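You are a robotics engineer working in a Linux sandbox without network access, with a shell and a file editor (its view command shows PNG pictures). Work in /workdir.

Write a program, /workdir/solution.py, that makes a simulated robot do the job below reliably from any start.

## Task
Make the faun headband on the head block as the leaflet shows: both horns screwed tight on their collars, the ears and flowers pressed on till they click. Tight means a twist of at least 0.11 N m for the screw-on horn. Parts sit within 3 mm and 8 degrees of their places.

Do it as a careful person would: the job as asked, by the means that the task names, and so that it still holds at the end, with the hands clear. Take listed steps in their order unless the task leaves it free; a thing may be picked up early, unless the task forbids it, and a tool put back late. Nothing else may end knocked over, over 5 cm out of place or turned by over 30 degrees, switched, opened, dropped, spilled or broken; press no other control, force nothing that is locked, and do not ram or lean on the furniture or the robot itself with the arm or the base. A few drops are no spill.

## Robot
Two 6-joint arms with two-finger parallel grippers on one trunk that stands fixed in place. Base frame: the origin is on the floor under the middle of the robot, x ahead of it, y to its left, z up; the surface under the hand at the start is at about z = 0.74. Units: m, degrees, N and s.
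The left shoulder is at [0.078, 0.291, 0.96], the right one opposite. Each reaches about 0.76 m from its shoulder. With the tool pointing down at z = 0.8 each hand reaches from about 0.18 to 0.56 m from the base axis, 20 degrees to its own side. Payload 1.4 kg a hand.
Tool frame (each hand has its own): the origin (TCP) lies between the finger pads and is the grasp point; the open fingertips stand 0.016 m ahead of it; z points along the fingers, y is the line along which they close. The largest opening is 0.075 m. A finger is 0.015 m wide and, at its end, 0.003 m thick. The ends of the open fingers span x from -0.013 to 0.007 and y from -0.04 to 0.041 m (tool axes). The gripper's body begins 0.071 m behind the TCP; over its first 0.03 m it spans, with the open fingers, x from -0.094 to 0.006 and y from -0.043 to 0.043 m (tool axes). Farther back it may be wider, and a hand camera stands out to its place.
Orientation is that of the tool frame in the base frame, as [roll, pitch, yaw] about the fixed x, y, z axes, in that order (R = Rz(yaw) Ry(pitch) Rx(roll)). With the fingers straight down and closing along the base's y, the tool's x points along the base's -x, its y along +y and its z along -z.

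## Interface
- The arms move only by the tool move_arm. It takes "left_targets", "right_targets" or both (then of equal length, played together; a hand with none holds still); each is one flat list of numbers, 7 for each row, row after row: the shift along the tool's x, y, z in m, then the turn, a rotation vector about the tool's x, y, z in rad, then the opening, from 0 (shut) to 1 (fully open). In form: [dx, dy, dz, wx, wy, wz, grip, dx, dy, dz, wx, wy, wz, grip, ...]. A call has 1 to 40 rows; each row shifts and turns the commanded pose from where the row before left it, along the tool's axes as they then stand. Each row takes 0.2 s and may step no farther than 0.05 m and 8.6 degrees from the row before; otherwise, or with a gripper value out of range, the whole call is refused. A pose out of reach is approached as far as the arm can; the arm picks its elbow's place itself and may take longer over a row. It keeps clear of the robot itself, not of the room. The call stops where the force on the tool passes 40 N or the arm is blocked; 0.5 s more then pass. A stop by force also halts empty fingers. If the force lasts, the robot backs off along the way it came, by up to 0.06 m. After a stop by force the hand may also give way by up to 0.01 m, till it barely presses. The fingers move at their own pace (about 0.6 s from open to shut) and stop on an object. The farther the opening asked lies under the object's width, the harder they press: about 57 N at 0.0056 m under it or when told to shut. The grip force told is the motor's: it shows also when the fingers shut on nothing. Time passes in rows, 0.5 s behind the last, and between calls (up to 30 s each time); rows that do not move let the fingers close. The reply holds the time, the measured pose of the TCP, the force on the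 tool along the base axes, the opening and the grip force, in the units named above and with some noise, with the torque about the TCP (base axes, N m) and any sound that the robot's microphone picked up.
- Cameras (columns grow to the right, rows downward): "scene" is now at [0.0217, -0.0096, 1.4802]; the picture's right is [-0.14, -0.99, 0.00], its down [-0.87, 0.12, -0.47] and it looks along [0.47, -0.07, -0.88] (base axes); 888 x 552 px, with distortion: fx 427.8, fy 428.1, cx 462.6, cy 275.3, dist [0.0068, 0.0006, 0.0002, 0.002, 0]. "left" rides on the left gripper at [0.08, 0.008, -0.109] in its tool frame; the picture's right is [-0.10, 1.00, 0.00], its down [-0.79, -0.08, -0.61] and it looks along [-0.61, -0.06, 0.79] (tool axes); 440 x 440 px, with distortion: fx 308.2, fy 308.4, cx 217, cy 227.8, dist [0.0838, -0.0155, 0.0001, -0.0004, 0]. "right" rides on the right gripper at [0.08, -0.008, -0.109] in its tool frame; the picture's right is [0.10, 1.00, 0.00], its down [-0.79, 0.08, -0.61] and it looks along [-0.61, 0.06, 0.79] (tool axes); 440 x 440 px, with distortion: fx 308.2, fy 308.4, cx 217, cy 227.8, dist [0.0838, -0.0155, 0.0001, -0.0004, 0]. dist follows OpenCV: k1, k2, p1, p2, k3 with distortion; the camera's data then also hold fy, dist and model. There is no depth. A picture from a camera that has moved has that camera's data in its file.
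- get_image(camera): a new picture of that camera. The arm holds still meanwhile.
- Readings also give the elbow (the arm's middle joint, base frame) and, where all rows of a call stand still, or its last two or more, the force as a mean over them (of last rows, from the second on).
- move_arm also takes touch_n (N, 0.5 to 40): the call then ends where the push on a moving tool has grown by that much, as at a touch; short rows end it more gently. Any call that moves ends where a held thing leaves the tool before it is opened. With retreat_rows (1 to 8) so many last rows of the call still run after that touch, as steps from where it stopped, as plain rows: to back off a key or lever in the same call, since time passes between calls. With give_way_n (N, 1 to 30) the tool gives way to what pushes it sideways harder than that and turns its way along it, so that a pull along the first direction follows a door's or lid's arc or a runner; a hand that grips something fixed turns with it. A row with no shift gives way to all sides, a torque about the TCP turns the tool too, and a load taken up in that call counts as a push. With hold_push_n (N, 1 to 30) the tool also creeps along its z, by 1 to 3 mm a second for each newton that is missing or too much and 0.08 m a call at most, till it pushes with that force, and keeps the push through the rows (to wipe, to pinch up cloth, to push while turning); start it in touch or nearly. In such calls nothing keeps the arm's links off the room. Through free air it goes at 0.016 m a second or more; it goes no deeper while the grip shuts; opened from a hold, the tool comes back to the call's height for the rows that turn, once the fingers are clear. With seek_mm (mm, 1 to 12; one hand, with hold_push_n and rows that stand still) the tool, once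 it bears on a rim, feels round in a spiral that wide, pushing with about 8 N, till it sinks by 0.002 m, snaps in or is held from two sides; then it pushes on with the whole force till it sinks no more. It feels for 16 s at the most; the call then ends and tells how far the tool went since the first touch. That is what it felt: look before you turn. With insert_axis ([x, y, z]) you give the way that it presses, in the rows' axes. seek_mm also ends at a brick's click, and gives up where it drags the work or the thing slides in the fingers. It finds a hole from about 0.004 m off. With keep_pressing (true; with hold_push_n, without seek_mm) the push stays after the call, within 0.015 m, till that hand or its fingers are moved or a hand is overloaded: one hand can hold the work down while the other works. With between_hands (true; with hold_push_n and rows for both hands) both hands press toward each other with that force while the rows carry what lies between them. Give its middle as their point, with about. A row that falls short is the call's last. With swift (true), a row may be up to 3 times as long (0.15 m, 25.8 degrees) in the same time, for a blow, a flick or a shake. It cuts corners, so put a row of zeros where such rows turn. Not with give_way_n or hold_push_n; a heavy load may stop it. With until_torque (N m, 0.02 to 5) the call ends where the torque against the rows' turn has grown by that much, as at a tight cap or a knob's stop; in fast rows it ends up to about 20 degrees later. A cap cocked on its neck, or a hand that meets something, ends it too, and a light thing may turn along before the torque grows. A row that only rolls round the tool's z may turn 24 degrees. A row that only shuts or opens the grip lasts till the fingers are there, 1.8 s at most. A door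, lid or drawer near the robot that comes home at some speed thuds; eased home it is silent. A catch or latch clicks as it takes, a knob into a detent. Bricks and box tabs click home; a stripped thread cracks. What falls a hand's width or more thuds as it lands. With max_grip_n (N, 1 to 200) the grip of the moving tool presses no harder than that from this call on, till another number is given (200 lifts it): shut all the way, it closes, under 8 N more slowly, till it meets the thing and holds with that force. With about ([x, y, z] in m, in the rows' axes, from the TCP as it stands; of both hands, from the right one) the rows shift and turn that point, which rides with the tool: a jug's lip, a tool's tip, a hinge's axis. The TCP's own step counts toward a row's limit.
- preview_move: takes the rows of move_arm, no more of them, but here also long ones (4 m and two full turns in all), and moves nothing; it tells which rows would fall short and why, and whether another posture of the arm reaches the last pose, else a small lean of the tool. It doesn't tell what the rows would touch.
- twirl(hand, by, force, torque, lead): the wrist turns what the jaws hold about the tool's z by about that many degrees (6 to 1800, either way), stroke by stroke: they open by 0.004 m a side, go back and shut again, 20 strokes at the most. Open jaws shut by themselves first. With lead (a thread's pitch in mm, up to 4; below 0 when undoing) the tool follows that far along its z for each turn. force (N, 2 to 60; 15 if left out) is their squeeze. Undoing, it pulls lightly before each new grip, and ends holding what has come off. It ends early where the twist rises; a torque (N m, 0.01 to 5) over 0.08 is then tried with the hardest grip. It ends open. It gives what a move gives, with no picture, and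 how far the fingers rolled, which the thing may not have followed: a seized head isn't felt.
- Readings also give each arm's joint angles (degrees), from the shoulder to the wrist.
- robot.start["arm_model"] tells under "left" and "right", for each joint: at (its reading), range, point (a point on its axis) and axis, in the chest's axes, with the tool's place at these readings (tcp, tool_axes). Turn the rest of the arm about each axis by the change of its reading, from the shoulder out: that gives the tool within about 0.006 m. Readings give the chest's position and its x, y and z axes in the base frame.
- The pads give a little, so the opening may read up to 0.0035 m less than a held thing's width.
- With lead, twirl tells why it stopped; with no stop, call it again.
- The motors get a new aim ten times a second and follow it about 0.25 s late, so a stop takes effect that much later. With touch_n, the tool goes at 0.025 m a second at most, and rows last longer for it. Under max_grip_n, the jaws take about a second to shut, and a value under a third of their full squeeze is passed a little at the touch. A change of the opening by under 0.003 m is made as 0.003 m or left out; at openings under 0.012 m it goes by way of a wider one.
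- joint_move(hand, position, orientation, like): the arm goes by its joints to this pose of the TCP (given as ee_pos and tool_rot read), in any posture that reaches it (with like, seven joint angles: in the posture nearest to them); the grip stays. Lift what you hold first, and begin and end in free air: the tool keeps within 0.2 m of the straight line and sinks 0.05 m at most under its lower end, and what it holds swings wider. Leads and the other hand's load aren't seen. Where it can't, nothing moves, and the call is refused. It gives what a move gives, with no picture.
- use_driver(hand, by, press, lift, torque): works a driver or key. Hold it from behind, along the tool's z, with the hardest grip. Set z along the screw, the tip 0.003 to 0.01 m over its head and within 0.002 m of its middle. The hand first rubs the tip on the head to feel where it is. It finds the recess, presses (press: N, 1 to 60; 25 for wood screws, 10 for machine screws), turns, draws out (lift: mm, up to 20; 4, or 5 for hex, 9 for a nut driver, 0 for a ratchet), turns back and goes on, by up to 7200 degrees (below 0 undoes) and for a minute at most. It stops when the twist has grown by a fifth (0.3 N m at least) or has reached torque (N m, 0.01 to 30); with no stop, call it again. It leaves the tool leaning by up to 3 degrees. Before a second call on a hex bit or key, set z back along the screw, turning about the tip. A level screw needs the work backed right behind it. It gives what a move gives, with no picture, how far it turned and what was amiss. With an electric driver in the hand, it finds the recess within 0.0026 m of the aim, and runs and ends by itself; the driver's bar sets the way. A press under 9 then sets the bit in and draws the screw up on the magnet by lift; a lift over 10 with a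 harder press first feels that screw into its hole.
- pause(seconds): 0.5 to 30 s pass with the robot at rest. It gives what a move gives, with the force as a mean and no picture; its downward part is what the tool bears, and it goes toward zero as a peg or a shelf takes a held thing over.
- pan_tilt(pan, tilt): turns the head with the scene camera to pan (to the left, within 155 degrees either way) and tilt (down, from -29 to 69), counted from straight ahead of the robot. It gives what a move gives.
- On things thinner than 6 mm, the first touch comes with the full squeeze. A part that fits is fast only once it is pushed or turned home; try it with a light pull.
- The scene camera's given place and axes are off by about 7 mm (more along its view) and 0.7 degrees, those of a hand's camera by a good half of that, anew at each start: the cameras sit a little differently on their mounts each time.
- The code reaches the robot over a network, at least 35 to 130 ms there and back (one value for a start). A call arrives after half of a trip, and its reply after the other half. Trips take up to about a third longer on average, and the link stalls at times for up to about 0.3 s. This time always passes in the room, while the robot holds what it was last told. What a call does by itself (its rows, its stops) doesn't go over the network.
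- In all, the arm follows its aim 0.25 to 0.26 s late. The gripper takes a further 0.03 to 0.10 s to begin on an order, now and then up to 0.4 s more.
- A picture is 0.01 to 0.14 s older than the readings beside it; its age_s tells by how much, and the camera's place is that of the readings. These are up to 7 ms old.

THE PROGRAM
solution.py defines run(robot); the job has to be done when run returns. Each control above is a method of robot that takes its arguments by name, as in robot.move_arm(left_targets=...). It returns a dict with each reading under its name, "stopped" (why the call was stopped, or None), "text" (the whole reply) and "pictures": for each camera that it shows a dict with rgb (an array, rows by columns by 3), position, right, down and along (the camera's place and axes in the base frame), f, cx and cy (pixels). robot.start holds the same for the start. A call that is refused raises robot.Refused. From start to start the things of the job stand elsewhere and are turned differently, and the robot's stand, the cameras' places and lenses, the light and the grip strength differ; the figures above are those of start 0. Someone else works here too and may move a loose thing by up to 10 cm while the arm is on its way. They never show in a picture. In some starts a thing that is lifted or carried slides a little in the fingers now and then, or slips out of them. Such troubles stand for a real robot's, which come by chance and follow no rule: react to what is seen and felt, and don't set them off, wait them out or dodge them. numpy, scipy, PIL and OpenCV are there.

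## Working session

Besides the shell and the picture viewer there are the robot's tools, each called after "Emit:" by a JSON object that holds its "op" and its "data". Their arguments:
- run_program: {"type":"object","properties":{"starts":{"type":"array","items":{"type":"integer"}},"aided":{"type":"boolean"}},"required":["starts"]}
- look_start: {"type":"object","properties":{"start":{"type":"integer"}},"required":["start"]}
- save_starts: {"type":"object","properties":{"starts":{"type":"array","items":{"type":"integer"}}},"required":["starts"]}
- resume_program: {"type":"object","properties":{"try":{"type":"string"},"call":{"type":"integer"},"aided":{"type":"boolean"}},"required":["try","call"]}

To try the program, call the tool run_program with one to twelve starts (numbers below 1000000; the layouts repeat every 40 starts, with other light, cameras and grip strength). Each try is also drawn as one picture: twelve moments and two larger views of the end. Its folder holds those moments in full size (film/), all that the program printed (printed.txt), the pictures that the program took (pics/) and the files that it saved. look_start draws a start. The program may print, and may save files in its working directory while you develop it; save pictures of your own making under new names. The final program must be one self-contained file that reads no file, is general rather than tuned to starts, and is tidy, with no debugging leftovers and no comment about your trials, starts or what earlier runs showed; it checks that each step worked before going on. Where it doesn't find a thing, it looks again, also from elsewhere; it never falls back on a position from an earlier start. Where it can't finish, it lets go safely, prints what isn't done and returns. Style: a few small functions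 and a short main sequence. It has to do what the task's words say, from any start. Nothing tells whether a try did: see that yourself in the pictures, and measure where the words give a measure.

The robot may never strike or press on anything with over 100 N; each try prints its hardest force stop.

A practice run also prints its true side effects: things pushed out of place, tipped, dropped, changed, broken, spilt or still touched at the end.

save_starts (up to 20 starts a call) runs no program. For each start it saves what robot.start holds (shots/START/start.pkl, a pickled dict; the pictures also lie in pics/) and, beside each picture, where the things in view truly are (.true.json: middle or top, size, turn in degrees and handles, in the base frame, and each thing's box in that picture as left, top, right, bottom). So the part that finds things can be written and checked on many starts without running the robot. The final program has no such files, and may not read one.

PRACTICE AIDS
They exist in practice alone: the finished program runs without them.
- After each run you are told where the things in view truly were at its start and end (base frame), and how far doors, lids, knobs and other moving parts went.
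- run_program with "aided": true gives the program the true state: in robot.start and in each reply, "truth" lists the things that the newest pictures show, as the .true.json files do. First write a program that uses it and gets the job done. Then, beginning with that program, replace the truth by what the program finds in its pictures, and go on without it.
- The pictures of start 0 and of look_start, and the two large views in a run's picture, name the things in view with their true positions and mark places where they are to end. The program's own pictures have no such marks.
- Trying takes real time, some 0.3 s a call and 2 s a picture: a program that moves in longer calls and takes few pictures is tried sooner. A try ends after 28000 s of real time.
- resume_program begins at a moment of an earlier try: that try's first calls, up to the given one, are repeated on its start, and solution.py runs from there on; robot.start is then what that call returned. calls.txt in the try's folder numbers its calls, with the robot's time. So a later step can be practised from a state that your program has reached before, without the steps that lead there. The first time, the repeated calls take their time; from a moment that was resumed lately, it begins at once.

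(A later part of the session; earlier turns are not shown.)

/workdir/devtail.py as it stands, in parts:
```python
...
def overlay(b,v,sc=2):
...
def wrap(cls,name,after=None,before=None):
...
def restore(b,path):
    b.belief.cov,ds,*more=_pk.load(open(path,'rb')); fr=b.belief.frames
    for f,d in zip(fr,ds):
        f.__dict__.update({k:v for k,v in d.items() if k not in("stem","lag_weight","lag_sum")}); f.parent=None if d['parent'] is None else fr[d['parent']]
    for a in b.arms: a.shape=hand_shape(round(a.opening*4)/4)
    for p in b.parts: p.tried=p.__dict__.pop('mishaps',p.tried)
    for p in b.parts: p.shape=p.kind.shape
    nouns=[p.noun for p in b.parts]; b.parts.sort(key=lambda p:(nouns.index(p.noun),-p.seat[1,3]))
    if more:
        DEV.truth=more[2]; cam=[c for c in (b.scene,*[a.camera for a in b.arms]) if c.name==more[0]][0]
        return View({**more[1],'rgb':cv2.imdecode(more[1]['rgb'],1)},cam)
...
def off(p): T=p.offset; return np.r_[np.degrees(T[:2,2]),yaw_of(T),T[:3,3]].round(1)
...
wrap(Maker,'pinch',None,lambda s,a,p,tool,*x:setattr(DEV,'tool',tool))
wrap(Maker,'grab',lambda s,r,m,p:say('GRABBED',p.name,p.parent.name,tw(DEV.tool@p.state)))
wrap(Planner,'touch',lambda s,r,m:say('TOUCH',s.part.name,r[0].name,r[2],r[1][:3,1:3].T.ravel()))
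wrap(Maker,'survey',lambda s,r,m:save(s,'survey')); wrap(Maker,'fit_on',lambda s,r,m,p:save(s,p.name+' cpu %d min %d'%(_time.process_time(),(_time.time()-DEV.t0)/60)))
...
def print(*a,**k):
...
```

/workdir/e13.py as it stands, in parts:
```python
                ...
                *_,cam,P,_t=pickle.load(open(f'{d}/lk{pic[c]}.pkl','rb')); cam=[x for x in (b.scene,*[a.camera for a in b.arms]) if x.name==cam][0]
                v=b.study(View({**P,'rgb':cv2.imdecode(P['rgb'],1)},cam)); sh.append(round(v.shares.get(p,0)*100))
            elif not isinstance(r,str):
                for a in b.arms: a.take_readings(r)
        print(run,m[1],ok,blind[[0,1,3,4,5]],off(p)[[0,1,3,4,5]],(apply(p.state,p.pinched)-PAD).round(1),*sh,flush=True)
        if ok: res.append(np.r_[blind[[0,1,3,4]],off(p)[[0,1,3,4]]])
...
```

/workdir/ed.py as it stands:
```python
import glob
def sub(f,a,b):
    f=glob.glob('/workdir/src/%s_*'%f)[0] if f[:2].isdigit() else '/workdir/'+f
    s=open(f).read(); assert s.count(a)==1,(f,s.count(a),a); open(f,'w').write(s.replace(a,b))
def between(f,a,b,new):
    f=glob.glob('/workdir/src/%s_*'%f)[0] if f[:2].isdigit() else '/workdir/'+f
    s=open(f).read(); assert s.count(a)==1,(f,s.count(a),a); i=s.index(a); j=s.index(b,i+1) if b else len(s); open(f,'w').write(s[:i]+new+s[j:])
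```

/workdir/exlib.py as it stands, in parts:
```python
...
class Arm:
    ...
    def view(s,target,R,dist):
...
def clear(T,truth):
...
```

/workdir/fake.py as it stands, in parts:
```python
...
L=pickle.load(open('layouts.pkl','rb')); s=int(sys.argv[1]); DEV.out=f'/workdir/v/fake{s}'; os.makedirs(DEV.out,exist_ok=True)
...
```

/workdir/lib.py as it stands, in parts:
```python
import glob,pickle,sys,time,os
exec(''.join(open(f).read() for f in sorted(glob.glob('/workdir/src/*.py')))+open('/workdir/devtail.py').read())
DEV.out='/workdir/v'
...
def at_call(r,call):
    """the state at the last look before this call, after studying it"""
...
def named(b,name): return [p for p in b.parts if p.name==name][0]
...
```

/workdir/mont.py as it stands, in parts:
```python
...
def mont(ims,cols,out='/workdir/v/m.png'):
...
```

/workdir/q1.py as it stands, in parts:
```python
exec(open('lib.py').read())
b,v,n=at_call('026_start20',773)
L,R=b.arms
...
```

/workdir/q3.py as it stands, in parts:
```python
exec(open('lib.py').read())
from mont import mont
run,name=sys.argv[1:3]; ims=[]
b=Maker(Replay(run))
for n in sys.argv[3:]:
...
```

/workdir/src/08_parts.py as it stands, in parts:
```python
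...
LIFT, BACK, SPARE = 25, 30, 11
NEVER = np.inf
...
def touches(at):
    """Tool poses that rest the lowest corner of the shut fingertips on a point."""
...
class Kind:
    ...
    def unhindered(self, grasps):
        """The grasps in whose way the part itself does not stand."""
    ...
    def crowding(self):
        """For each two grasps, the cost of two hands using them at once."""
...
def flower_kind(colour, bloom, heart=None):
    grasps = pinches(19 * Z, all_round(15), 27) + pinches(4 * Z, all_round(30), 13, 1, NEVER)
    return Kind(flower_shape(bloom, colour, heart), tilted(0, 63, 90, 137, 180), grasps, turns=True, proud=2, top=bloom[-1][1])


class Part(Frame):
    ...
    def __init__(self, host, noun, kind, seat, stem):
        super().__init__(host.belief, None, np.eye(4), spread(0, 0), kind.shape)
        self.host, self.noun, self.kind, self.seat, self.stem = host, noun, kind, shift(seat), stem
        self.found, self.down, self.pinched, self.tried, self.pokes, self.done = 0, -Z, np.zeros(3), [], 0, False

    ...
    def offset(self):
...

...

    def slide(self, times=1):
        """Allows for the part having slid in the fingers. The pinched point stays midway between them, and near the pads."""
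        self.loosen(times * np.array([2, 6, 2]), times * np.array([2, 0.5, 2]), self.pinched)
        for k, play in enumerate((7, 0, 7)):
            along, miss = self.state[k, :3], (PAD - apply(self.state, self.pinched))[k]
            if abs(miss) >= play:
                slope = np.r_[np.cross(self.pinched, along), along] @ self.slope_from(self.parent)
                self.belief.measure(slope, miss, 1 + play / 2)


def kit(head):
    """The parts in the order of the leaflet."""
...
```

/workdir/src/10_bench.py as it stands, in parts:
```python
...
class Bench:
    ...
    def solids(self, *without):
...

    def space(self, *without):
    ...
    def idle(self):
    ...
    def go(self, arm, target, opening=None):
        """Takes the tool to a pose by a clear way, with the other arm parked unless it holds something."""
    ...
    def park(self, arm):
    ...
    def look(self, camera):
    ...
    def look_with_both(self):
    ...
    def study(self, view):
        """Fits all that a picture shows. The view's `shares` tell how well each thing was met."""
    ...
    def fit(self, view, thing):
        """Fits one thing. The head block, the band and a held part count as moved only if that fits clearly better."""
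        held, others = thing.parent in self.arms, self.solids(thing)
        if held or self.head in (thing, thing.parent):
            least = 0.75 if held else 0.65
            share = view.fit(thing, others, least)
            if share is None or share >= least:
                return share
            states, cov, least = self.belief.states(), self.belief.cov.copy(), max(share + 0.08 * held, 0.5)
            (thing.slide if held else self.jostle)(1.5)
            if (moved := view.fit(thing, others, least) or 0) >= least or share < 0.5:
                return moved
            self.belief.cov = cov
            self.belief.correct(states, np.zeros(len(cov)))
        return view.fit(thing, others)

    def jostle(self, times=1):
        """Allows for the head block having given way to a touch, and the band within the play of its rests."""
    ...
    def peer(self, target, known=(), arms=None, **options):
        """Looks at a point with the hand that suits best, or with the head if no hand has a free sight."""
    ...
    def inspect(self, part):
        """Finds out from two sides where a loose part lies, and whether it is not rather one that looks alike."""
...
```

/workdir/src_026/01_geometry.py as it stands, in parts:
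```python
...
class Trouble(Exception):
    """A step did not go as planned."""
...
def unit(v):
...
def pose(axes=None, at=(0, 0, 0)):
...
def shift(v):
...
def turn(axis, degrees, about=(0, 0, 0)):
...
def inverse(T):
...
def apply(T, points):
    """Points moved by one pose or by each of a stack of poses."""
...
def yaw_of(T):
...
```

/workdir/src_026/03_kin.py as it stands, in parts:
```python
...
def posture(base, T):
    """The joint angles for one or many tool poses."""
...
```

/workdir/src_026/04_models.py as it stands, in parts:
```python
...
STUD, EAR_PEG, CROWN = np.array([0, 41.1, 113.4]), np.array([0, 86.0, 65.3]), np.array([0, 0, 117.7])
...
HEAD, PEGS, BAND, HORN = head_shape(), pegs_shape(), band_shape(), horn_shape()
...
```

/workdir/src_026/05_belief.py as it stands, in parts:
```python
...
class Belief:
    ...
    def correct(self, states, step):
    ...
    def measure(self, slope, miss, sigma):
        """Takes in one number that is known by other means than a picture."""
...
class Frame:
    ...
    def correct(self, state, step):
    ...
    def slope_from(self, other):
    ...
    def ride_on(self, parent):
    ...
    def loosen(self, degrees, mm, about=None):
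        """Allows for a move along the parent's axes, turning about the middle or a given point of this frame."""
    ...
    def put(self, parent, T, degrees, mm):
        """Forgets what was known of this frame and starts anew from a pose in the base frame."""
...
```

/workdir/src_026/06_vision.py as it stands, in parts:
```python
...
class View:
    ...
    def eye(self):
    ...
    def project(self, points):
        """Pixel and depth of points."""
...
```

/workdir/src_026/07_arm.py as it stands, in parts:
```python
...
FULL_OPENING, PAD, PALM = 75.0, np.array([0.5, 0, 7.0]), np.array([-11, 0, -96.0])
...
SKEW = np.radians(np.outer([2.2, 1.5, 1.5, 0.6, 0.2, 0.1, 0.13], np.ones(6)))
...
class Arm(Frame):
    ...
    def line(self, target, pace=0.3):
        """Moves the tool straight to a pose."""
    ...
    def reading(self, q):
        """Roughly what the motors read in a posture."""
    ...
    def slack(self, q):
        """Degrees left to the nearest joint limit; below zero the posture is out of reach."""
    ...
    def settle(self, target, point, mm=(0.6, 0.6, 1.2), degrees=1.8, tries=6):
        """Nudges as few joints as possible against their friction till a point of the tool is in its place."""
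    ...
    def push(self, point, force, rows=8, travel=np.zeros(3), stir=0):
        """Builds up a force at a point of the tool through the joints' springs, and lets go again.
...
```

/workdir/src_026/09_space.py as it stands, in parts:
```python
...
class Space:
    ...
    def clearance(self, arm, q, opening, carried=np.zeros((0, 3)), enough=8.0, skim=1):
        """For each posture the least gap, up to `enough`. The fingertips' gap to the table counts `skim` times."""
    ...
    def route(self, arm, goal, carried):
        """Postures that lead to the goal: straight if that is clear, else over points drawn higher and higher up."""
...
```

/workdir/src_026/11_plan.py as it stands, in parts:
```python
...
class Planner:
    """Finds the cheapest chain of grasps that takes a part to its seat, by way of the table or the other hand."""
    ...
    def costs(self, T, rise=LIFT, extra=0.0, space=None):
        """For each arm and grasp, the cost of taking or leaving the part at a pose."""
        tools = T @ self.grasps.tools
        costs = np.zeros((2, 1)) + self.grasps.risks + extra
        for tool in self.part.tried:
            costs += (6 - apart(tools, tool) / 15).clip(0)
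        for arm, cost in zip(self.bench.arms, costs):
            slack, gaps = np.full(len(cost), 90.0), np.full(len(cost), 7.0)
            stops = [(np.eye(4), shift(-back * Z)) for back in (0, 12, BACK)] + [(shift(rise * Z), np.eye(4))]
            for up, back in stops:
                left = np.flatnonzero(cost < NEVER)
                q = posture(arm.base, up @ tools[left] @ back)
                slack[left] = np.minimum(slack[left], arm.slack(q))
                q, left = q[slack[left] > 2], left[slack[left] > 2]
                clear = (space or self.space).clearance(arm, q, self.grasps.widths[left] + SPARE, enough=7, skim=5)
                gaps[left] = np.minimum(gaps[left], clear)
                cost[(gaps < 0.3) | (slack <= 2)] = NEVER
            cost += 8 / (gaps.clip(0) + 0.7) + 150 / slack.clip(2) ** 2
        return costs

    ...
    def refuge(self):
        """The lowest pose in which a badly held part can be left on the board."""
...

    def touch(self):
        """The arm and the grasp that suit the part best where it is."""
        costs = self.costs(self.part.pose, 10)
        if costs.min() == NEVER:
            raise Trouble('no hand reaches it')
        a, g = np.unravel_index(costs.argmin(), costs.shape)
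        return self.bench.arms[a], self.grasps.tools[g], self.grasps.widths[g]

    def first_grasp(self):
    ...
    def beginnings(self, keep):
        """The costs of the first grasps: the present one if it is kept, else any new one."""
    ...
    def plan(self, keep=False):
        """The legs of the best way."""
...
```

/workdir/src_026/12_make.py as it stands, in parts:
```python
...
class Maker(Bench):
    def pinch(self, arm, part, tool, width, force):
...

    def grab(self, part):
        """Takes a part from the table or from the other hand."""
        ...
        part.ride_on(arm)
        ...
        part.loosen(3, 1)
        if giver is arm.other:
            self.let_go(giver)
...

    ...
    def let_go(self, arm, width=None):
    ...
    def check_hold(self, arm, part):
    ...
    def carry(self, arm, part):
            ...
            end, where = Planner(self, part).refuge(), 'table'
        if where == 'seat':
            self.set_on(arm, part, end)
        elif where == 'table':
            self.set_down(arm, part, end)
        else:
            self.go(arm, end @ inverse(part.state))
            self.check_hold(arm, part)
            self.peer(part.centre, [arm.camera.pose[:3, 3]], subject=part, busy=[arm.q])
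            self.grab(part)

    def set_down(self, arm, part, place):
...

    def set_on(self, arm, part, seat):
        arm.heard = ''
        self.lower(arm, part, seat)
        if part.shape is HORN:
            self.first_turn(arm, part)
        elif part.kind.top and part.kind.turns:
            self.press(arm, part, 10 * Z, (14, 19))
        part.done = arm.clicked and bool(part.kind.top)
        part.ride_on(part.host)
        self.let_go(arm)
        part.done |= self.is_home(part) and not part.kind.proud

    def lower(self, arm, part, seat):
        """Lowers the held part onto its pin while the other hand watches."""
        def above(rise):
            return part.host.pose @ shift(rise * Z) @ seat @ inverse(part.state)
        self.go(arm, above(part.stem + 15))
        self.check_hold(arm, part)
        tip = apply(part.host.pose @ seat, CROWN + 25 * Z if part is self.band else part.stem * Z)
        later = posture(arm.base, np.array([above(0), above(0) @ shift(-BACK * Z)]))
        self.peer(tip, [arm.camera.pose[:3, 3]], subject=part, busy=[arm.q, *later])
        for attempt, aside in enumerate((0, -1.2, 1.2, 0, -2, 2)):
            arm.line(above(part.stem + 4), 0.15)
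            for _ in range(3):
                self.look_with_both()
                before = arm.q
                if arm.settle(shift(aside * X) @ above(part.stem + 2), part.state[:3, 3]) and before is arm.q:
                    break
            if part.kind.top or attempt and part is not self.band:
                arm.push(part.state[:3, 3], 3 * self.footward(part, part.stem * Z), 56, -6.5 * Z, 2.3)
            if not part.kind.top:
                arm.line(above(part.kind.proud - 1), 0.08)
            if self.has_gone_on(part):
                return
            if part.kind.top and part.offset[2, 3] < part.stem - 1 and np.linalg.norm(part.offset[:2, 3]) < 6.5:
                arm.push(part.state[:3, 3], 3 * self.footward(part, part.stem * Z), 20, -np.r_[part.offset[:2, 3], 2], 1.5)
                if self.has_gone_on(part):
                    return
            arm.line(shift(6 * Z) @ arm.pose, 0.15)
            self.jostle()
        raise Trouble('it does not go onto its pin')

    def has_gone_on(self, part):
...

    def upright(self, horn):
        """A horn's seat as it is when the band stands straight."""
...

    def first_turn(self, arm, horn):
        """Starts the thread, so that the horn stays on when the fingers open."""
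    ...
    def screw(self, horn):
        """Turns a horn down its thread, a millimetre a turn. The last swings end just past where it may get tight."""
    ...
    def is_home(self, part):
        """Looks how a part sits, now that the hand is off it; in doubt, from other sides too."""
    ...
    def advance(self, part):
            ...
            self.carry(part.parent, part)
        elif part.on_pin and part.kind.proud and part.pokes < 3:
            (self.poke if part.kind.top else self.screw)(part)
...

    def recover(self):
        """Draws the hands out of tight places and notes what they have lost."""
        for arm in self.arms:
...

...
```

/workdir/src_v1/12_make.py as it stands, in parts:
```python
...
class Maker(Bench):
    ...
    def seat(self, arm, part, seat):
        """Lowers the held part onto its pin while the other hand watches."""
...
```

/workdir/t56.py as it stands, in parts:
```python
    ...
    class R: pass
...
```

```bash
cd /workdir && tr -s ' ' < v/a.txt | sed 's/026_start//' | grep -E "^(11|14 left|15 right|20 right)"; cp -r src src_x; python - <<'E'
from ed import *
sub('08','''                self.belief.measure(slope, miss, 1 + play / 2)
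''','''                self.belief.measure(slope, miss, 1 + play / 2)
        if self.kind.turns and abs(self.state[1, 2]) < 0.15:
            self.belief.measure(np.cross(Z, self.state[1, :3]) @ self.slope_from(self.parent)[:3], -self.state[1, 2], 0.015)
''')
E
rm -r src_x; cp -r src src_x; sed -i 's/max(share + 0.08 \* held, 0.5)/0.5/' src_x/10_bench.py
export OMP_NUM_THREADS=1; (timeout 570 python e13.py src_x '026*' '\w+ daisy|sunflower' > v/c.txt 2>&1 &  timeout 570 python e13.py src '026*' '\w+ daisy|sunflower' > v/b.txt 2>&1; wait); for f in c b; do tr -s ' ' < v/$f.txt | sed 's/026_start//' | grep -E "^(11|14 left|15 right|20 right|rms)"; done
```

```text
11 left daisy True [ 0.5 -2.8 -0.2 0.6 1.6] [-1.5 -4.2 1.4 1.7 1.8] [-0.6 0.1 -0.2] 78 69 57 85 55 86 57 87 49 87
11 right daisy False [ 0.2 2.5 -1.2 1. 0.8] [ 1.9 -4.4 -1.3 6.9 0.5] [ 0. -1.6 0.2] 65 50 65 59 51 66 65 63 66 56
11 sunflower False [ 0.6 -0. 0.7 -2.8 7.8] [ 2.6 1.2 -0.7 -3.4 9.6] [-0.5 -0.4 -1.9] 82 93 75 87 79 83 79 97
14 left daisy True [ 1.3 0.8 -1.2 -0.8 1. ] [-3.7 -1.6 0.2 -0.3 3.2] [-2.5 1. 1.9] 67 79 79 68 80 75 77 72 76 64
15 right daisy True [-2. 0.7 0.5 0.5 1.6] [ 2.3 -3.5 0.4 0.2 2.9] [-1.4 0. -0.9] 78 71 75 69 80 65 78 57 76 69
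20 right daisy False [-2.4 -1. 0.5 -1.3 9.4] [-1.8 -0.7 -1. -0.6 9.3] [ 2. -0.8 -3.9] 64 80 68 69 0 74 0 75 0 74
11 left daisy True [ 2.5 0. -0.8 -0.3 2.5] [ 0. 0.8 1. -0. 2.3] [-0.3 0.2 -0.5] 77 69 62 81 60 76 64 89 41 79
11 right daisy False [-1.3 -8.6 -3.5 9.5 1.6] [-3.1 -8.1 -1.9 9.2 1.5] [ 1. -0.9 -2.2] 59 61 66 66 68 62 77 64 79 64
11 sunflower False [-1.1 0.9 1.4 -2.6 8.6] [ 2.7 1. -0.6 -3.2 9.6] [-0.6 -0.2 -1.8] 83 93 82 77 82 95 77 97
14 left daisy True [-0.4 -4.5 -2.2 -1.4 1.7] [-7.8 -8.1 -1. -1. 4.4] [-1.3 0. -1.6] 68 75 64 66 65 68 71 72 74 79
15 right daisy True [-2.7 -1.3 0.6 0.9 1.7] [ 1.5 -5.2 0.6 0.7 2.6] [-1.3 -0. -0.6] 79 65 78 70 76 65 77 53 79 60
20 right daisy False [-1.8 4.1 -0.3 -1.6 9.5] [-1. 3.9 -2.2 -0.8 9.5] [ 2.7 0.2 -5. ] 66 72 69 67 0 76 0 67 0 74
rms [2.15 1.6 1.02 0.66 3.42 2.18 1.27 0.42] 33
11 left daisy True [ 2.5 0. -0.8 -0.4 2.4] [0.4 0.6 0.8 0.1 2.2] [-0.4 0.1 -0.5] 70 68 63 81 61 72 61 80 45 89
11 right daisy False [-2.2 -8.2 -1.3 9.3 0.5] [-0.3 -8.7 -1.3 9.7 0.9] [ 0.7 -0.3 -0.7] 68 76 58 71 68 55 68 52 77 60
11 sunflower False [-1.1 0.9 1.4 -2.6 8.6] [ 2.7 1. -0.6 -3.2 9.6] [-0.6 -0.2 -1.8] 83 93 82 77 82 95 77 97
14 left daisy True [ 0.1 -4.2 -2.3 -1.4 1.6] [-8.7 -8.6 0.1 -0.3 4.7] [-2. 0.1 -0.8] 72 69 74 67 63 65 76 70 74 68
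15 right daisy True [-2. -1.3 0.7 0.4 2. ] [ 2.3 -5.8 0.5 0.7 1.6] [-0.9 -0.1 0.4] 79 65 78 70 76 65 77 60 76 64
20 right daisy False [-1.8 4.1 -0.1 -1.5 9.5] [-1.4 4.1 -1.3 -0.9 9.4] [ 2.2 0.4 -4.4] 67 72 67 67 0 79 0 75 0 75
rms [2.19 1.76 1.03 0.68 3.6 2.56 1.09 0.37] 33
```

```bash
cd /workdir && python - <<'E'
from ed import *
sub('08','''        if self.kind.turns and abs(self.state[1, 2]) < 0.15:
            self.belief.measure(np.cross(Z, self.state[1, :3]) @ self.slope_from(self.parent)[:3], -self.state[1, 2], 0.015)
''','')
sub('e13.py',"sh.append(round(v.shares.get(p,0)*100))\n","""sh.append(round(v.shares.get(p,0)*100))
                if len(sys.argv)>4:
                    u=v.project(apply(p.pose,8*Z))[0]; im=overlay(b,v,4)[::-1,::-1]; x,y=np.int32(u*4).clip(180,1580); ims.append(np.ascontiguousarray(im[y-180:y+180,x-180:x+180][::-1,::-1])); print(c,off(p),off(b.band),FITS); FITS.clear()
""")
sub('e13.py',"res=[]\n","res=[]; ims=[]; FITS=[]; wrap(View,'fit',lambda s,r,m,t,o,least=.5:t.parent in b.arms and FITS.append((round(float(least),2),round(float(r or 0),2))))\n")
open('e13.py','a').write("from mont import mont\nims and mont(ims,5)\n")
E
export OMP_NUM_THREADS=1; python e13.py src '026_start15' 'right daisy' 1 | tr -s ' '
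```

```text
1159 [ 1. -0.1 30.4 -0.2 1.6 24.4] [ 0.1 0.1 -0.3 0.4 -0.5 0.3] [(0.75, 0.78), (0.75, 0.77)]
1161 [-1.4 2.3 30.5 0.2 1.2 22.5] [ 0.1 0.1 -0.3 0.4 -0.5 0.2] [(0.75, 0.47), (0.55, 0.77)]
1164 [ 15.7 -15.2 30.8 -4.1 4.3 12.9] [ 0.1 0.1 -0.3 0.5 -0.5 0.2] [(0.75, 0.55), (0.63, 0.75)]
1165 [ 16.1 -15.2 31.2 -4.5 4.7 15.1] [ 0.1 0.1 -0.3 0.5 -0.5 0.2] [(0.75, 0.41), (0.5, 0.79)]
1172 [ 11.6 -10.1 29.7 -4.1 4.8 14.9] [ 0.1 0.1 -0.3 0.5 -0.4 0.2] [(0.75, 0.72), (0.8, 0.69), (0.5, 0.72)]
1173 [11.5 -9.9 29.8 -4.1 4.8 14.9] [ 0.1 0.1 -0.3 0.5 -0.4 0.2] [(0.75, 0.79)]
1180 [ 6.2 -4.4 30.5 -1.7 0.7 9.9] [ 0.1 0.1 -0.3 0.5 -0.4 0.1] [(0.75, 0.54), (0.62, 0.6), (0.5, 0.54)]
1181 [ 6.2 -4.4 30.5 -1.7 0.7 9.9] [ 0.1 0.1 -0.3 0.5 -0.4 0.2] [(0.75, 0.48), (0.56, 0.53)]
1191 [ 8.8 -10.7 32.5 -3. 3.7 1.1] [ 0. 0.1 -0.2 0.4 -0.2 0.1] [(0.75, 0.7), (0.78, 0.68), (0.5, 0.7)]
1192 [ 5.3 -8.3 32. 0.2 1. 2.1] [ 0.1 0.2 -0.2 0.4 -0.3 0.1] [(0.75, 0.58), (0.66, 0.74)]
026_start15 right daisy True [10.3 -9.3 -4.2 4.2 1.7] [ 5.3 -8.3 0.2 1. 2.1] [-1.9 -0. 0.6] 77 77 75 79 72 79 54 53 70 74
rms [10.3 9.3 4.2 4.2 5.3 8.3 0.2 1. ] 1
```

View /workdir/v/m.png

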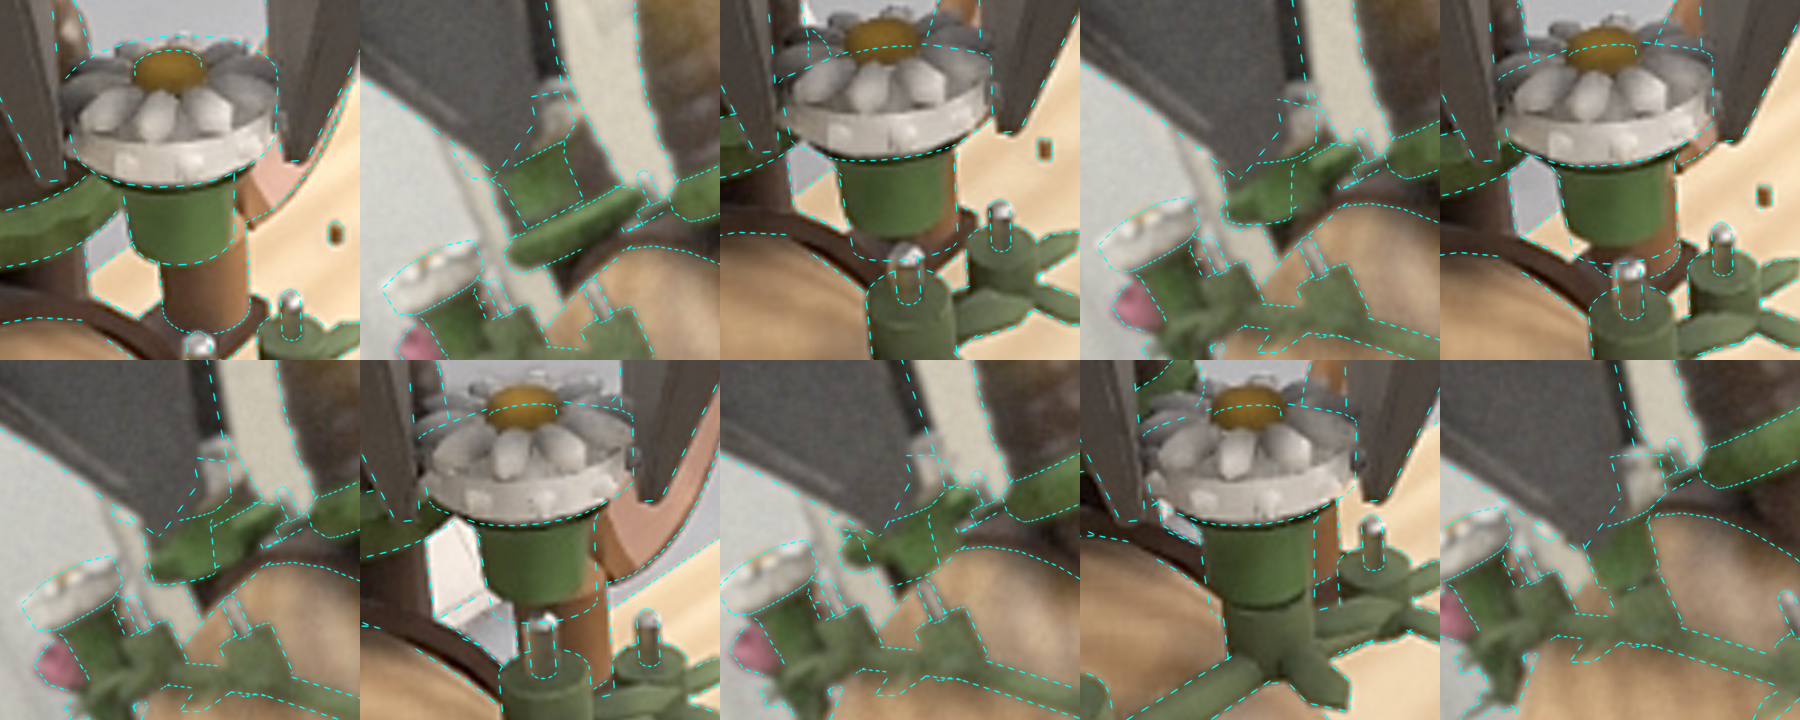

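```bash
cd /workdir && python - <<'E'
from ed import *
sub('10',"held, others = thing.parent in self.arms, self.solids(thing)","held, others = thing.parent in self.arms and view.camera is thing.parent.camera, self.solids(thing)")
E
rm -r src_x; cp -r src src_x; sed -i 's/np.array(\[2, 6, 2\])/np.array([3, 5, 3])/' src_x/08_parts.py
export OMP_NUM_THREADS=1; (timeout 570 python e13.py src_x '026*' '\w+ daisy|sunflower' > v/c.txt 2>&1 &  timeout 570 python e13.py src '026*' '\w+ daisy|sunflower' > v/b.txt 2>&1; wait); for f in b c; do tr -s ' ' < v/$f.txt | sed 's/026_start//' | grep -E "^(11|14 left|15 right|20 right|rms)"; done
```

```text
11 left daisy True [ 2. -2.5 -0.6 0.5 2. ] [ 1.6 -3.1 0.3 1.4 2.1] [-0.5 0.1 -0.5] 75 55 58 79 65 81 60 87 59 86
11 right daisy False [-1.5 -9.4 -1. 9. 1.4] [-1.5 -9. -0.6 9.4 1. ] [ 0.3 -0.7 -0.4] 68 77 65 53 52 60 78 64 72 64
11 sunflower False [-4.3 0.7 1.7 -2.8 7.7] [-4.3 0.8 1.5 -3.3 8. ] [ 0.7 -0.5 -0.9] 84 57 83 67 85 64 82 31
14 left daisy True [ 0.1 -4.3 -2.4 -1.5 1.7] [-0.9 -3.7 -1.4 -1. 3.1] [-1.7 0.2 0.6] 73 71 63 69 63 66 67 70 47 68
15 right daisy True [-0.9 0.1 0.7 -0. 1.5] [ 0.2 -1. 0.4 -0.1 1.4] [ 0.1 -0.1 0. ] 77 47 76 49 81 56 79 55 77 61
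20 right daisy False [-2.5 0.4 2.5 -1.9 9.1] [-2. 0.3 1. -1.2 9.1] [ 0.9 -0.5 -2.3] 61 75 42 64 0 58 0 73 0 70
rms [2.26 1.89 1.05 0.61 2.95 2.06 1.02 0.54] 33
11 left daisy True [ 2.1 -2.4 -0.6 0.4 2. ] [ 1.7 -3.2 0.3 1.4 2.1] [-0.5 0.1 -0.4] 74 55 58 80 65 80 61 87 59 83
11 right daisy False [ 1.7 3.6 -1. 4. 0.3] [ 3.4 -2.2 -0.8 6.7 0.2] [-0.2 -0.8 1.1] 71 86 69 53 62 67 34 62 62 65
11 sunflower False [-4.4 0.7 1.8 -2.8 7.7] [-4.3 0.8 1.5 -3.3 8. ] [ 0.7 -0.5 -0.9] 83 59 82 71 84 60 83 27
14 left daisy True [-0.2 -4.5 -2.4 -1.4 1.7] [-3.1 -5. -0.9 -0.8 3.5] [-1.8 0.2 0.3] 68 69 65 69 57 63 67 71 51 64
15 right daisy True [-0.9 0.2 0.8 -0. 1.5] [-0.1 -0.8 0.5 -0.1 1.4] [ 0.1 -0.1 -0. ] 78 49 82 49 79 63 80 56 75 55
20 right daisy False [-2.2 -0.2 1.6 -1.7 9.3] [-2. -0.2 0.5 -1.1 9.2] [ 1.2 -0.6 -2.7] 65 75 45 59 0 65 0 81 0 72
rms [1.94 1.87 1.07 0.66 1.97 2.03 0.76 0.54] 33
```

```bash
cd /workdir && cp src_x/08_parts.py src/ && rm -r src_x && W=200 sh lg.sh 026_start15 915 1035 "settle| pic| force \[|off \[" | sed 's/^\[[ 0-9.]* c/[/' | head -50; W=200 sh lg.sh 026_start15 1190 1250 "settle| pic| force \[|off \[" | sed 's/^\[[ 0-9.]* c/[/' | head -20
```

```text
[919] adopt [('right pink rose', 236.0, -393.0, 752.0, 87)] missing [] top 0.68
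[919] PLAN right pink rose right w27 [ 0.97 -0. 0.26] air | left w13 [-0.71 0. 0.71] air | right w27 [-0.25 -0.93 -0.26] seat 180
[929] fingers right (0, 30) -> 26.1 28.9
[931] GRABBED right pink rose right [ 0.1 -3. 0.2 1.2 -0.7 0.9]
[931] PLAN right pink rose right w27 [ 0.98 -0. 0.21] air | left w13 [-0.71 0. 0.71] air | right w27 [-0.25 -0.93 -0.26] seat 180
[936] PRINT right pink rose: no grasp takes it to its seat ['carry', 'grab', 'first_grasp', 'plan']
[938] PLAN right pink rose right w27 [ 0.97 -0.03 0.23] air | left w13 [-0.71 0. 0.71] air | right w27 [-0.25 -0.93 -0.26] seat 180
[943] PRINT right pink rose: no grasp takes it to its seat ['carry', 'grab', 'first_grasp', 'plan']
[945] PLAN right pink rose right w27 [ 0.98 -0.02 0.21] air | left w13 [-0.71 0. 0.71] air | right w27 [ 0.07 0.25 -0.97] seat 15
[950] PRINT right pink rose: no grasp takes it to its seat ['carry', 'grab', 'first_grasp', 'plan']
[952] PLAN right pink rose right w27 [ 0.97 -0. 0.23] air | left w13 [-0.5 0. 0.87] air | right w27 [ 0. -0.97 -0.26] seat 165
[957] PLAN right pink rose left w27 [-0.87 0. 0.5 ] air | right w13 [ 0.71 -0. 0.71] air | left w27 [ 0.22 0.84 -0.5 ] seat -75
[971] fingers left (0, 30) -> 37.8 28.5
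[973] PRINT right pink rose: the fingers missed it ['carry', 'grab', 'pinch']
[975] PLAN right pink rose right w27 [ 1. -0. 0.07] air | left w13 [-0.5 0. 0.87] air | right w27 [ 0. -0.87 -0.5 ] seat 165
[981] PRINT right pink rose: no grasp takes it to its seat ['carry', 'grab', 'first_grasp', 'plan']
[983] PLAN right pink rose right w27 [0.95 0.03 0.31] air | left w13 [-0.71 0. 0.71] air | right w27 [ 0. -0.87 -0.5 ] seat 165
[988] PLAN right pink rose left w27 [-0.87 0. 0.5 ] air | right w13 [ 0.71 -0. 0.71] air | left w27 [ 0.22 0.84 -0.5 ] seat -75
[1002] fingers left (0, 30) -> 37.1 29.4
[1003] PRINT right pink rose: the left arm cannot reach that far ['carry', 'grab', 'pinch', 'let_go', 'line']
[1005] REFUSED joint_move it found no way there; nothing moved
[1006] PLAN right pink rose right w27 [ 1. -0.01 0.05] air | left w13 [-0.5 0. 0.87] air | right w27 [ 0. -0.87 -0.5 ] seat 165
[1012] PRINT right pink rose: no grasp takes it to its seat ['carry', 'grab', 'first_grasp', 'plan']
[1014] PLAN right pink rose right w27 [ 0.96 -0.02 0.27] air | left w13 [-0.71 0. 0.71] air | right w27 [ 0. -0.87 -0.5 ] seat 165
[1019] PLAN right pink rose left w27 [-0.71 0. 0.71] air | right w13 [ 0.87 -0. 0.5 ] air | left w27 [ 0.22 0.84 -0.5 ] seat -75
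[1027] fingers left (0, 30) -> 37.4 28.5
[1029] PRINT right pink rose: the fingers missed it ['carry', 'grab', 'pinch']
[1031] PLAN right pink rose right w27 [0.96 0. 0.27] air | left w13 [-0.71 0. 0.71] air | right w27 [ 0. -0.87 -0.5 ] seat 165
[1190] pushed [ 0.86 0.02 -2.87] [ 0.5 0.42 -7.98] [ 0.2 0.1 -0. ] 
[1192] LOWER right daisy None [ 2.1 -3.4 31.9 0.4 0.2 2.9] band [ 0. 0.2 -0.2 0.4 -0.3 0.1] head [-0.1 -0.1 0.4]
[1194] pushed [ 0.85 0.02 -2.88] [-0.61 -0.3 -0.12] [-0.5 -0.1 0. ] 
[1195] TEXT move_arm None ['heard: snap']
[1196] pushed [ 3.96 0.1 -13.43] [-0.17 -0.16 -1.06] [-0.1 0.2 0.1] heard: snap
[1196] PRESS right daisy None [ 2.3 -2.9 32. -0.4 -0.3 1.7] band [ 0. 0.2 -0.2 0.4 -0.3 0.1] head [-0.1 -0.1 0.4]
[1200] IS_HOME right daisy True [-0.4 2. 33.6 -0.5 -0.1 0.9] band [ 0.1 0.1 -0.1 0.5 -0.3 0.1] head [-0.3 -0.2 0.4]
[1200] CHECKPOINT right daisy cpu 1027 min 101
[1207] adopt [('sunflower', 228.0, 45.0, 751.0, 81)] missing [] top 0.52
[1207] TOUCH sunflower left 27 [ 0.23 -0.87 0.44 0.97 0.26 -0. ]
[1217] fingers left (0, 30) -> 26.5 28.0
[1219] GRABBED sunflower left [-0.6 0.2 0.7 -0.8 -0. 1. ]
[1219] PLAN sunflower left w27 [0.97 0.25 0.01] air | right w13 [-0.71 0. 0.71] air | left w27 [ 0. -0.87 -0.5 ] seat 90
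[1223] PRINT sunflower: no grasp takes it to its seat ['carry', 'grab', 'first_grasp', 'plan']
[1225] PLAN sunflower left w27 [0.96 0.27 0.05] air | right w13 [-0.71 0. 0.71] air | left w27 [-0.22 -0.84 -0.5 ] seat 105
[1230] PLAN sunflower right w13 [ 0.22 -0.13 0.97] air | left w27 [ 0.61 0.61 -0.5 ] seat -45
[1235] REFUSED joint_move it found no way there; nothing moved
[1242] fingers right (0, 30) -> 11.7 25.1
[1244] REFUSED joint_move it found no way there; nothing moved
[1249] GRABBED sunflower right [11.8 12.5 -0.3 -7.5 4.1 5.5]
```

```bash
cd /workdir && export OMP_NUM_THREADS=1 && cat > q1.py <<'E'
exec(open('lib.py').read())
say=lambda *a:None
b,v,n=at_call('026_start15',931); p=named(b,'right pink rose'); p.pinched=apply(inverse(p.state),PAD); b.study(v)
P=Planner(b,p); legs=P.plan(True); L,R=b.arms
for l in legs[:2]:
    print(l.arm.name,l.end[:3,3],l.end[:3,2]); 
T=legs[0].end
for l in legs[:2]:
    q=posture(l.arm.base,T@P.grasps.tools[l.grasp]); qb=posture(l.arm.base,T@P.grasps.tools[l.grasp]@shift(-30*Z)); print(l.arm.name,np.degrees(q),l.arm.slack(q),l.arm.slack(qb),P.costs(T,0)[b.arms.index(l.arm),l.grasp])
print('crowd',p.kind.crowding[legs[0].grasp,legs[1].grasp])
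b,v,n=at_call('026_start15',936); p=named(b,'right pink rose'); L,R=b.arms
print(p.pose[:3,3],p.pose[:3,2],np.degrees(R.q))
P=Planner(b,p); c=P.beginnings(False); print((c<NEVER).sum(),(P.costs(p.pose,0)<NEVER).sum(1))
seats,end=P.seats(); print((end<NEVER).sum((0,2)),end.min((0,2)))
g=legs[1].grasp
for back in (0,12,30):
    q=posture(L.base,p.pose@P.grasps.tools[g]@shift(-back*Z)); print(L.slack(q),b.space(p,L).clearance(L,q[None],24),P.space.clearance(L,q[None],24))
E
python q1.py
```

```text
right [377.51  67.33 985.08] [ 0.42 -0.54 -0.73]
left [384.91  72.24 979.22] [-0.2  -0.95 -0.24]
right [ 41.22  30.44  69.51  58.93 -31.48 -72.14] 26.78916190906982 20.616724595320296 1.3918612515726803
left [-20.16  -3.68 153.99 -56.1   43.11  13.73] 15.881411015504579 11.869710381699765 3.103621226820054
crowd 6.655173942376186
[375.71  67.63 980.13] [ 0.43 -0.54 -0.72] [ 41.15  31.26  68.92  59.96 -31.61 -72.83]
0 [155  45]
[216 696] [2.18 1.24]
14.434370469577928 [-0.98] [8.]
12.688021628756207 [7.96] [8.]
10.260435623670222 [8.] [8.]
```

```bash
cd /workdir && python - <<'E'
from ed import *
between('12','    def grab(self, part):','        if giver is arm.other:','''    def grab(self, part, arm, tool, width):
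        """Takes a part from the table or from the other hand."""
        giver = part.parent
        self.pinch(arm, part, tool, width, part.kind.squeeze)
        part.go_with(arm, tool)
''')
sub('12','''        if where == 'seat':
            self.set_on(arm, part, end)
        elif where == 'table':
            self.set_down(arm, part, end)
        else:
            self.go(arm, end @ inverse(part.state))
            self.check_hold(arm, part)
            self.peer(part.centre, [arm.camera.pose[:3, 3]], subject=part, busy=[arm.q])
            self.grab(part)
''','''        {'seat': self.set_on, 'table': self.set_down, 'air': self.pass_on}[where](arm, part, end)

    def pass_on(self, arm, part, place):
        """Hands a part over, or sets it down if the other hand finds no hold on it."""
        self.go(arm, place @ inverse(part.state))
        self.check_hold(arm, part)
        self.peer(part.centre, [arm.camera.pose[:3, 3]], subject=part, busy=[arm.q])
        try:
            grasp = Planner(self, part).first_grasp()
        except Trouble:
            self.set_down(arm, part, Planner(self, part).refuge())
        else:
            self.grab(part, *grasp)
''')
between('12','    def set_on(self, arm, part, seat):','    def upright(self, horn):','''    def set_on(self, arm, part, seat):
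        self.lower(arm, part, seat)
        if part.shape is HORN:
            self.first_turn(arm, part)
        self.leave(arm, part)

    def leave(self, arm, part):
        part.done = arm.clicked and bool(part.kind.top)
        part.ride_on(part.host)
        self.let_go(arm)
        part.done |= self.is_home(part) and not part.kind.proud

    def lower(self, arm, part, seat):
        """Lowers the held part onto its pin while the other hand watches, after a miss from another side."""
        def above(rise):
            return part.host.pose @ shift(rise * Z) @ seat @ inverse(part.state)
        self.go(arm, above(part.stem + 15))
        self.check_hold(arm, part)
        tip = apply(part.host.pose @ seat, CROWN + 25 * Z if part is self.band else part.stem * Z)
        later = posture(arm.base, np.array([above(0), above(0) @ shift(-BACK * Z)]))
        eyes, arm.heard = [arm.camera.pose[:3, 3]], ''
        for attempt, aside in enumerate((0, -1.2, 1.2, 0, -2, 2)):
            if attempt in (0, 1, 3):
                eyes.append(self.peer(tip + 3 * attempt * Z, eyes, subject=part, busy=[arm.q, *later]).eye)
            arm.line(above(part.stem + 4), 0.15)
            for _ in range(3):
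                self.look_with_both()
                before = arm.q
                if arm.settle(shift(aside * X) @ above(part.stem + 2), part.state[:3, 3]) and before is arm.q:
                    break
            if part.kind.top or attempt and part is not self.band:
                arm.push(part.state[:3, 3], 3 * self.footward(part, part.stem * Z), 56, -6.5 * Z, 2.3)
            if not part.kind.top:
                arm.line(above(part.kind.proud - 1), 0.08)
            if self.coax(arm, part):
                return
            arm.line(shift(6 * Z) @ arm.pose, 0.15)
            arm.line(above(part.stem + 8), 0.15)
            self.jostle()
            self.check_hold(arm, part)
        raise Trouble('it does not go onto its pin')

    def has_gone_on(self, part):
        self.jostle()
        part.slide(0.5)
        self.look_with_both()
        return part.on_pin

    def coax(self, arm, part):
        """Tells whether a lowered part is on its pin. A flower that may be is pressed; an ear that is not quite is stirred on."""
        on = self.has_gone_on(part)
        if not part.kind.top:
            return on
        aside, height = np.linalg.norm(part.offset[:2, 3]), part.offset[2, 3]
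        if part.kind.turns and aside < 4.5 and height < part.stem - 2:
            self.press(arm, part, 14, 19)
        elif not on and aside < 6.5 and height < part.stem - 1:
            self.press(arm, part)
        else:
            return arm.clicked or on
        return arm.clicked or self.has_gone_on(part)

    def footward(self, part, point):
        """The way from a point over a seat to the band's feet. Pushed along it, the band stays upright."""
        at = apply(self.band.offset @ part.seat, point)
        return self.head.pose[:3, :3] @ unit(at.clip((-8, -70, 0), (8, 70, 0)) - at)

    def press(self, arm, part, *forces):
        """Stirs a held part lightly toward its pin, then pushes harder and harder till there is a click."""
        own, way = apply(part.state, 10 * Z), self.footward(part, 10 * Z)
        with suppress(Trouble):
            if not arm.clicked:
                arm.push(own, 3 * way, 20, -np.r_[part.offset[:2, 3].clip(-3, 3), 3], 2)
            for force in forces:
                if not arm.clicked:
                    arm.push(own, force * way)

    def press_anew(self, flower):
        """Takes hold again of a flower that has righted itself on its pin, and presses it."""
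        arm, tool, width = Planner(self, flower).touch(flower.kind.grasps.fitting)
        flower.put(self.band, self.band.pose @ flower.seat @ turn(Z, yaw_of(flower.offset)) @ shift(1.7 * Z), 0.7, 0.5)
        arm.heard = ''
        self.pinch(arm, flower, tool, width, flower.kind.squeeze)
        flower.go_with(arm, tool)
        flower.tried.append(arm.pose)
        self.press(arm, flower, 14, 19, 25)
        self.leave(arm, flower)

    def poke(self, ear):
        """Presses an ear home with the shut fingertips, clear of its leaf. They draw it upright, since it clicks only so."""
        top, grasps = ear.kind.top * Z, ear.kind.unhindered(touches(ear.kind.top * Z))
        inward = shift(-2.2 * np.sign(ear.seat[1, 3]) * Y)
        arm, tool, _ = Planner(self, ear, grasps._replace(tools=inward @ grasps.tools)).touch()
        self.go(arm, ear.pose @ shift(10 * Z) @ tool @ shift(-15 * Z), 0)
        self.look(arm.camera)
        arm.line(ear.pose @ shift(3 * Z) @ tool)
        self.look(arm.camera)
        arm.settle(ear.pose @ shift(2 * Z) @ tool, PAD, 1, 3, 5)
        own, way, arm.heard = apply(inverse(arm.pose) @ ear.pose, top + 2 * Z), unit(self.footward(ear, top) - 2 * Z), ''
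        arm.line(shift(-3.5 * Z) @ arm.pose, 0.08)
        with suppress(Trouble):
            for force in (3, 14, 3, 17, 3, 22, 3, 28):
                aside = apply(self.band.pose @ ear.seat, top) - apply(arm.pose, own)
                if not arm.clicked and aside[2] < 4:
                    arm.push(own, force * way, 10, aside.clip(-3, 3) * (1, 1, 0))
        ear.done = arm.clicked
        ear.tried.append(arm.pose)
        arm.line(ear.pose @ shift(10 * Z) @ tool @ shift(-15 * Z))
        self.is_home(ear)

''')
between('12','        elif part.on_pin and part.kind.proud and part.pokes < 3:','    def recover(self):','''        elif part.on_pin and part.shape is HORN:
            self.screw(part)
        elif part.on_pin and part.kind.top and part.presses < 2 and (part.kind.turns or abs(yaw_of(part.offset)) < 5):
            part.presses += 1
            (self.press_anew if part.kind.turns else self.poke)(part)
        else:
            if part.parent is self.board:
                self.inspect(part)
            self.grab(part, *Planner(self, part).first_grasp())

''')
sub('12','''        self.jostle()

    def fit_on''','''        for arm in self.idle() * 2:
            with suppress(Trouble):
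                self.park(arm)
        self.jostle()

    def fit_on''')
sub('12','"""Draws the hands out of tight places and notes what they have lost."""','"""Notes what the hands have lost, draws them out of tight places, and parks the empty ones."""')
sub('08','self.tried, self.pokes, self.done','self.tried, self.presses, self.done')
sub('08','''    def slide(self, times=1):''','''    def go_with(self, arm, tool):
        """Notes that a hand has shut on the part with this grasp."""
        self.ride_on(arm)
        self.pinched = apply(tool, PAD)
        self.state = shift(-Y * apply(self.state, self.pinched)) @ self.state
        self.loosen(3, 1)

    def slide(self, times=1):''')
sub('12','''        part.go_with(arm, tool)
        if giver''','''        part.go_with(arm, tool)
        part.presses = 0
        if giver''')
sub('08',"grasps, turns=True, proud=2, top=bloom[-1][1])","grasps,\n                turns=True, steady=3, proud=2, top=bloom[-1][1])")
sub('11','''            stops = [(np.eye(4), shift(-back * Z)) for back in (0, 12, BACK)] + [(shift(rise * Z), np.eye(4))]
            for up, back in stops:
                left = np.flatnonzero(cost < NEVER)
                q = posture(arm.base, up @ tools[left] @ back)
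''','''            for up, back, spare in ((0, 0, SPARE), (0, 12, SPARE), (0, BACK, SPARE), (rise, 0, 3)):
                left = np.flatnonzero(cost < NEVER)
                q = posture(arm.base, shift(up * Z) @ tools[left] @ shift(-back * Z))
''')
sub('11','self.grasps.widths[left] + SPARE, enough','self.grasps.widths[left] + spare, enough')
sub('11','''    def touch(self):''','''    def touch(self, extra=0.0):''')
sub('11','''costs = self.costs(self.part.pose, 10)''','''costs = self.costs(self.part.pose, 10, extra)''')
sub('devtail.py',"wrap(Maker,'grab',lambda s,r,m,p:","wrap(Maker,'grab',lambda s,r,m,p,*x:")
sub('devtail.py',"wrap(Planner,'touch',lambda s,r,m:","wrap(Planner,'touch',lambda s,r,m,*x:")
sub('devtail.py',"    for p in b.parts: p.shape=p.kind.shape\n","    for p in b.parts:\n        p.shape=p.kind.shape\n        if p.parent in b.arms and 'pinched' not in ds[fr.index(p)]: p.pinched=apply(inverse(p.state),PAD)\n")
E
cat > q1.py <<'E'
exec(open('lib.py').read())
say=print
for run,c,name in (('026_start15',931,'right pink rose'),('026_start15',1219,'sunflower'),('026_start17',1010,'right pink rose')):
    b,v,n=at_call(run,c); p=named(b,name); t=time.time()
    try: Planner(b,p).plan(p.parent in b.arms)
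    except Trouble as e: print(e)
    print(time.time()-t)
b,v,n=at_call('026_start20',773); L,R=b.arms
L.read=L.reading(np.radians([55,0,90,75,0,0])); L.correct(L.state,np.zeros(SKEW.size))
print(len(b.space(R).route(R,np.radians([-55,0,90,75,0,0]),np.zeros((0,3)))))
E
export OMP_NUM_THREADS=1; python q1.py; cat fake.py
```

```text
PLAN right pink rose right w27 [ 0.97 -0.    0.26] table | right w27 [ 0.93 -0.25 -0.26] seat 90
20.373950481414795
PLAN sunflower left w27 [ 0.97  0.24 -0.  ] table | left w27 [ 0.71 -0.   -0.71] seat 0
20.25731635093689
PLAN right pink rose left w27 [ 0.96 -0.26 -0.13] table | right w27 [ 0.87 -0.   -0.5 ] seat 75
19.79623293876648
114
# dry run with an ideal robot and ideal sight: python fake.py start firstpart lastpart
from lib import *
from lib import _print
L=pickle.load(open('layouts.pkl','rb')); s=int(sys.argv[1]); DEV.out=f'/workdir/v/fake{s}'; os.makedirs(DEV.out,exist_ok=True)
class Fake:
    Refused=RuntimeError
    def __init__(f): f.start=records('022')[0]; f.t=0; f.w={'left':75,'right':75}; f.n=0
    def reply(f):
        r=dict(stopped=None,text='heard: click' if DEV.pushing else '',t=f.t); DEV.t=f.t; DEV.calls+=1
        for a in b.arms:
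            q=posture(a.base,f.T[a.name]); fl=-a.sign
            r[a.name+'_joint angles']=np.insert(np.degrees(q)*(fl,1,1,1,fl,fl)+(0,0,0,0,90,0),2,0); r[a.name+'_ee_pos']=chain(a.base,q)[0][:3,3]/1000; r[a.name+'_width']=f.w[a.name]/1000; r[a.name+'_wrist_torque']=[0,0,.3]; r[a.name+'_finger_force']=r[a.name+'_ft_force']=0
        DEV.last=r; return r
    def joint_move(f,**k): f.t+=.8; return f.reply()
    def move_arm(f,**k):
        for a in b.arms:
            for row in np.reshape(k.get(a.name+'_targets',[]),(-1,7)):
                f.T[a.name]=f.T[a.name]@from_twist([*row[3:6],*row[:3]*1000]); f.t+=.2
                f.w[a.name]=row[6]*75 if row[6]>0 else min(f.w[a.name],f.width.get(a.name,0))
        f.t+=.7; return f.reply()
LAG*=0; LAG_DOUBT*=0; STIFFNESS*=100
f=Fake(); b=Maker(f); d=L[s]; b.board.state=d['board']; b.leaflet.state=d['leaflet']; f.width={}
for a in b.arms: a.read=np.radians([55*a.sign,0,90,75,0,0]); a.correct(0*a.state,np.zeros(42)); a.aim=a.pose
f.T={a.name:a.pose for a in b.arms}; first,last=int(sys.argv[2]),int(sys.argv[3])
for p,(fo,T,seat) in zip(b.parts,d['parts']): p.seat=seat; p.down=-T[2,:3]; p.found,p.parent,p.state=fo,b.board,T
nouns=[p.noun for p in b.parts]; b.parts.sort(key=lambda p:(nouns.index(p.noun),-p.seat[1,3]))
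for p in b.parts[:first]: p.found,p.parent,p.state,p.done=1,p.host,p.seat,True
class V:
    def __init__(v,c): v.eye=c.pose[:3,3]; f.t+=2; f.n+=1; say(' look',c.name)
    def shows(v,t): return True
Bench.look=lambda s,c:V(c)
def insp(s,p): s.peer(p.centre,[s.peer(p.centre,subject=p).eye],subject=p)
Bench.inspect=insp
def nosearch(s,p): raise Trouble('nowhere')
Bench.search=nosearch
wrap(Maker,'pinch',None,lambda s,a,p,t,w,fo:f.width.update({a.name:w-1}))
wrap(Maker,'poke',None,lambda s,p:f.width.clear())
def _st(s,a,h,t,testing=0): f.width[a.name]=31
Maker.has_arrived=lambda s,a,h:True
wrap(Maker,'stroke',None,_st)
t0=time.time()
for p in b.parts[first:last+1]:
    t=f.t
    try: b.fit_on(p)
    except Trouble as e: print(s,'FAILED',e); b.clear_away(); p.found,p.parent,p.state,p.done=1,p.host,p.seat,True
    _print(f'{p.noun[:3]}{f.t-t:.0f}',end=' ',flush=True)
if last==12: b.band.state=b.band.state@turn(Y,3); b.straighten(); b.clear_away()
_print('|',s,'t',round(f.t),'looks',f.n,'cpu',round(time.time()-t0))
```

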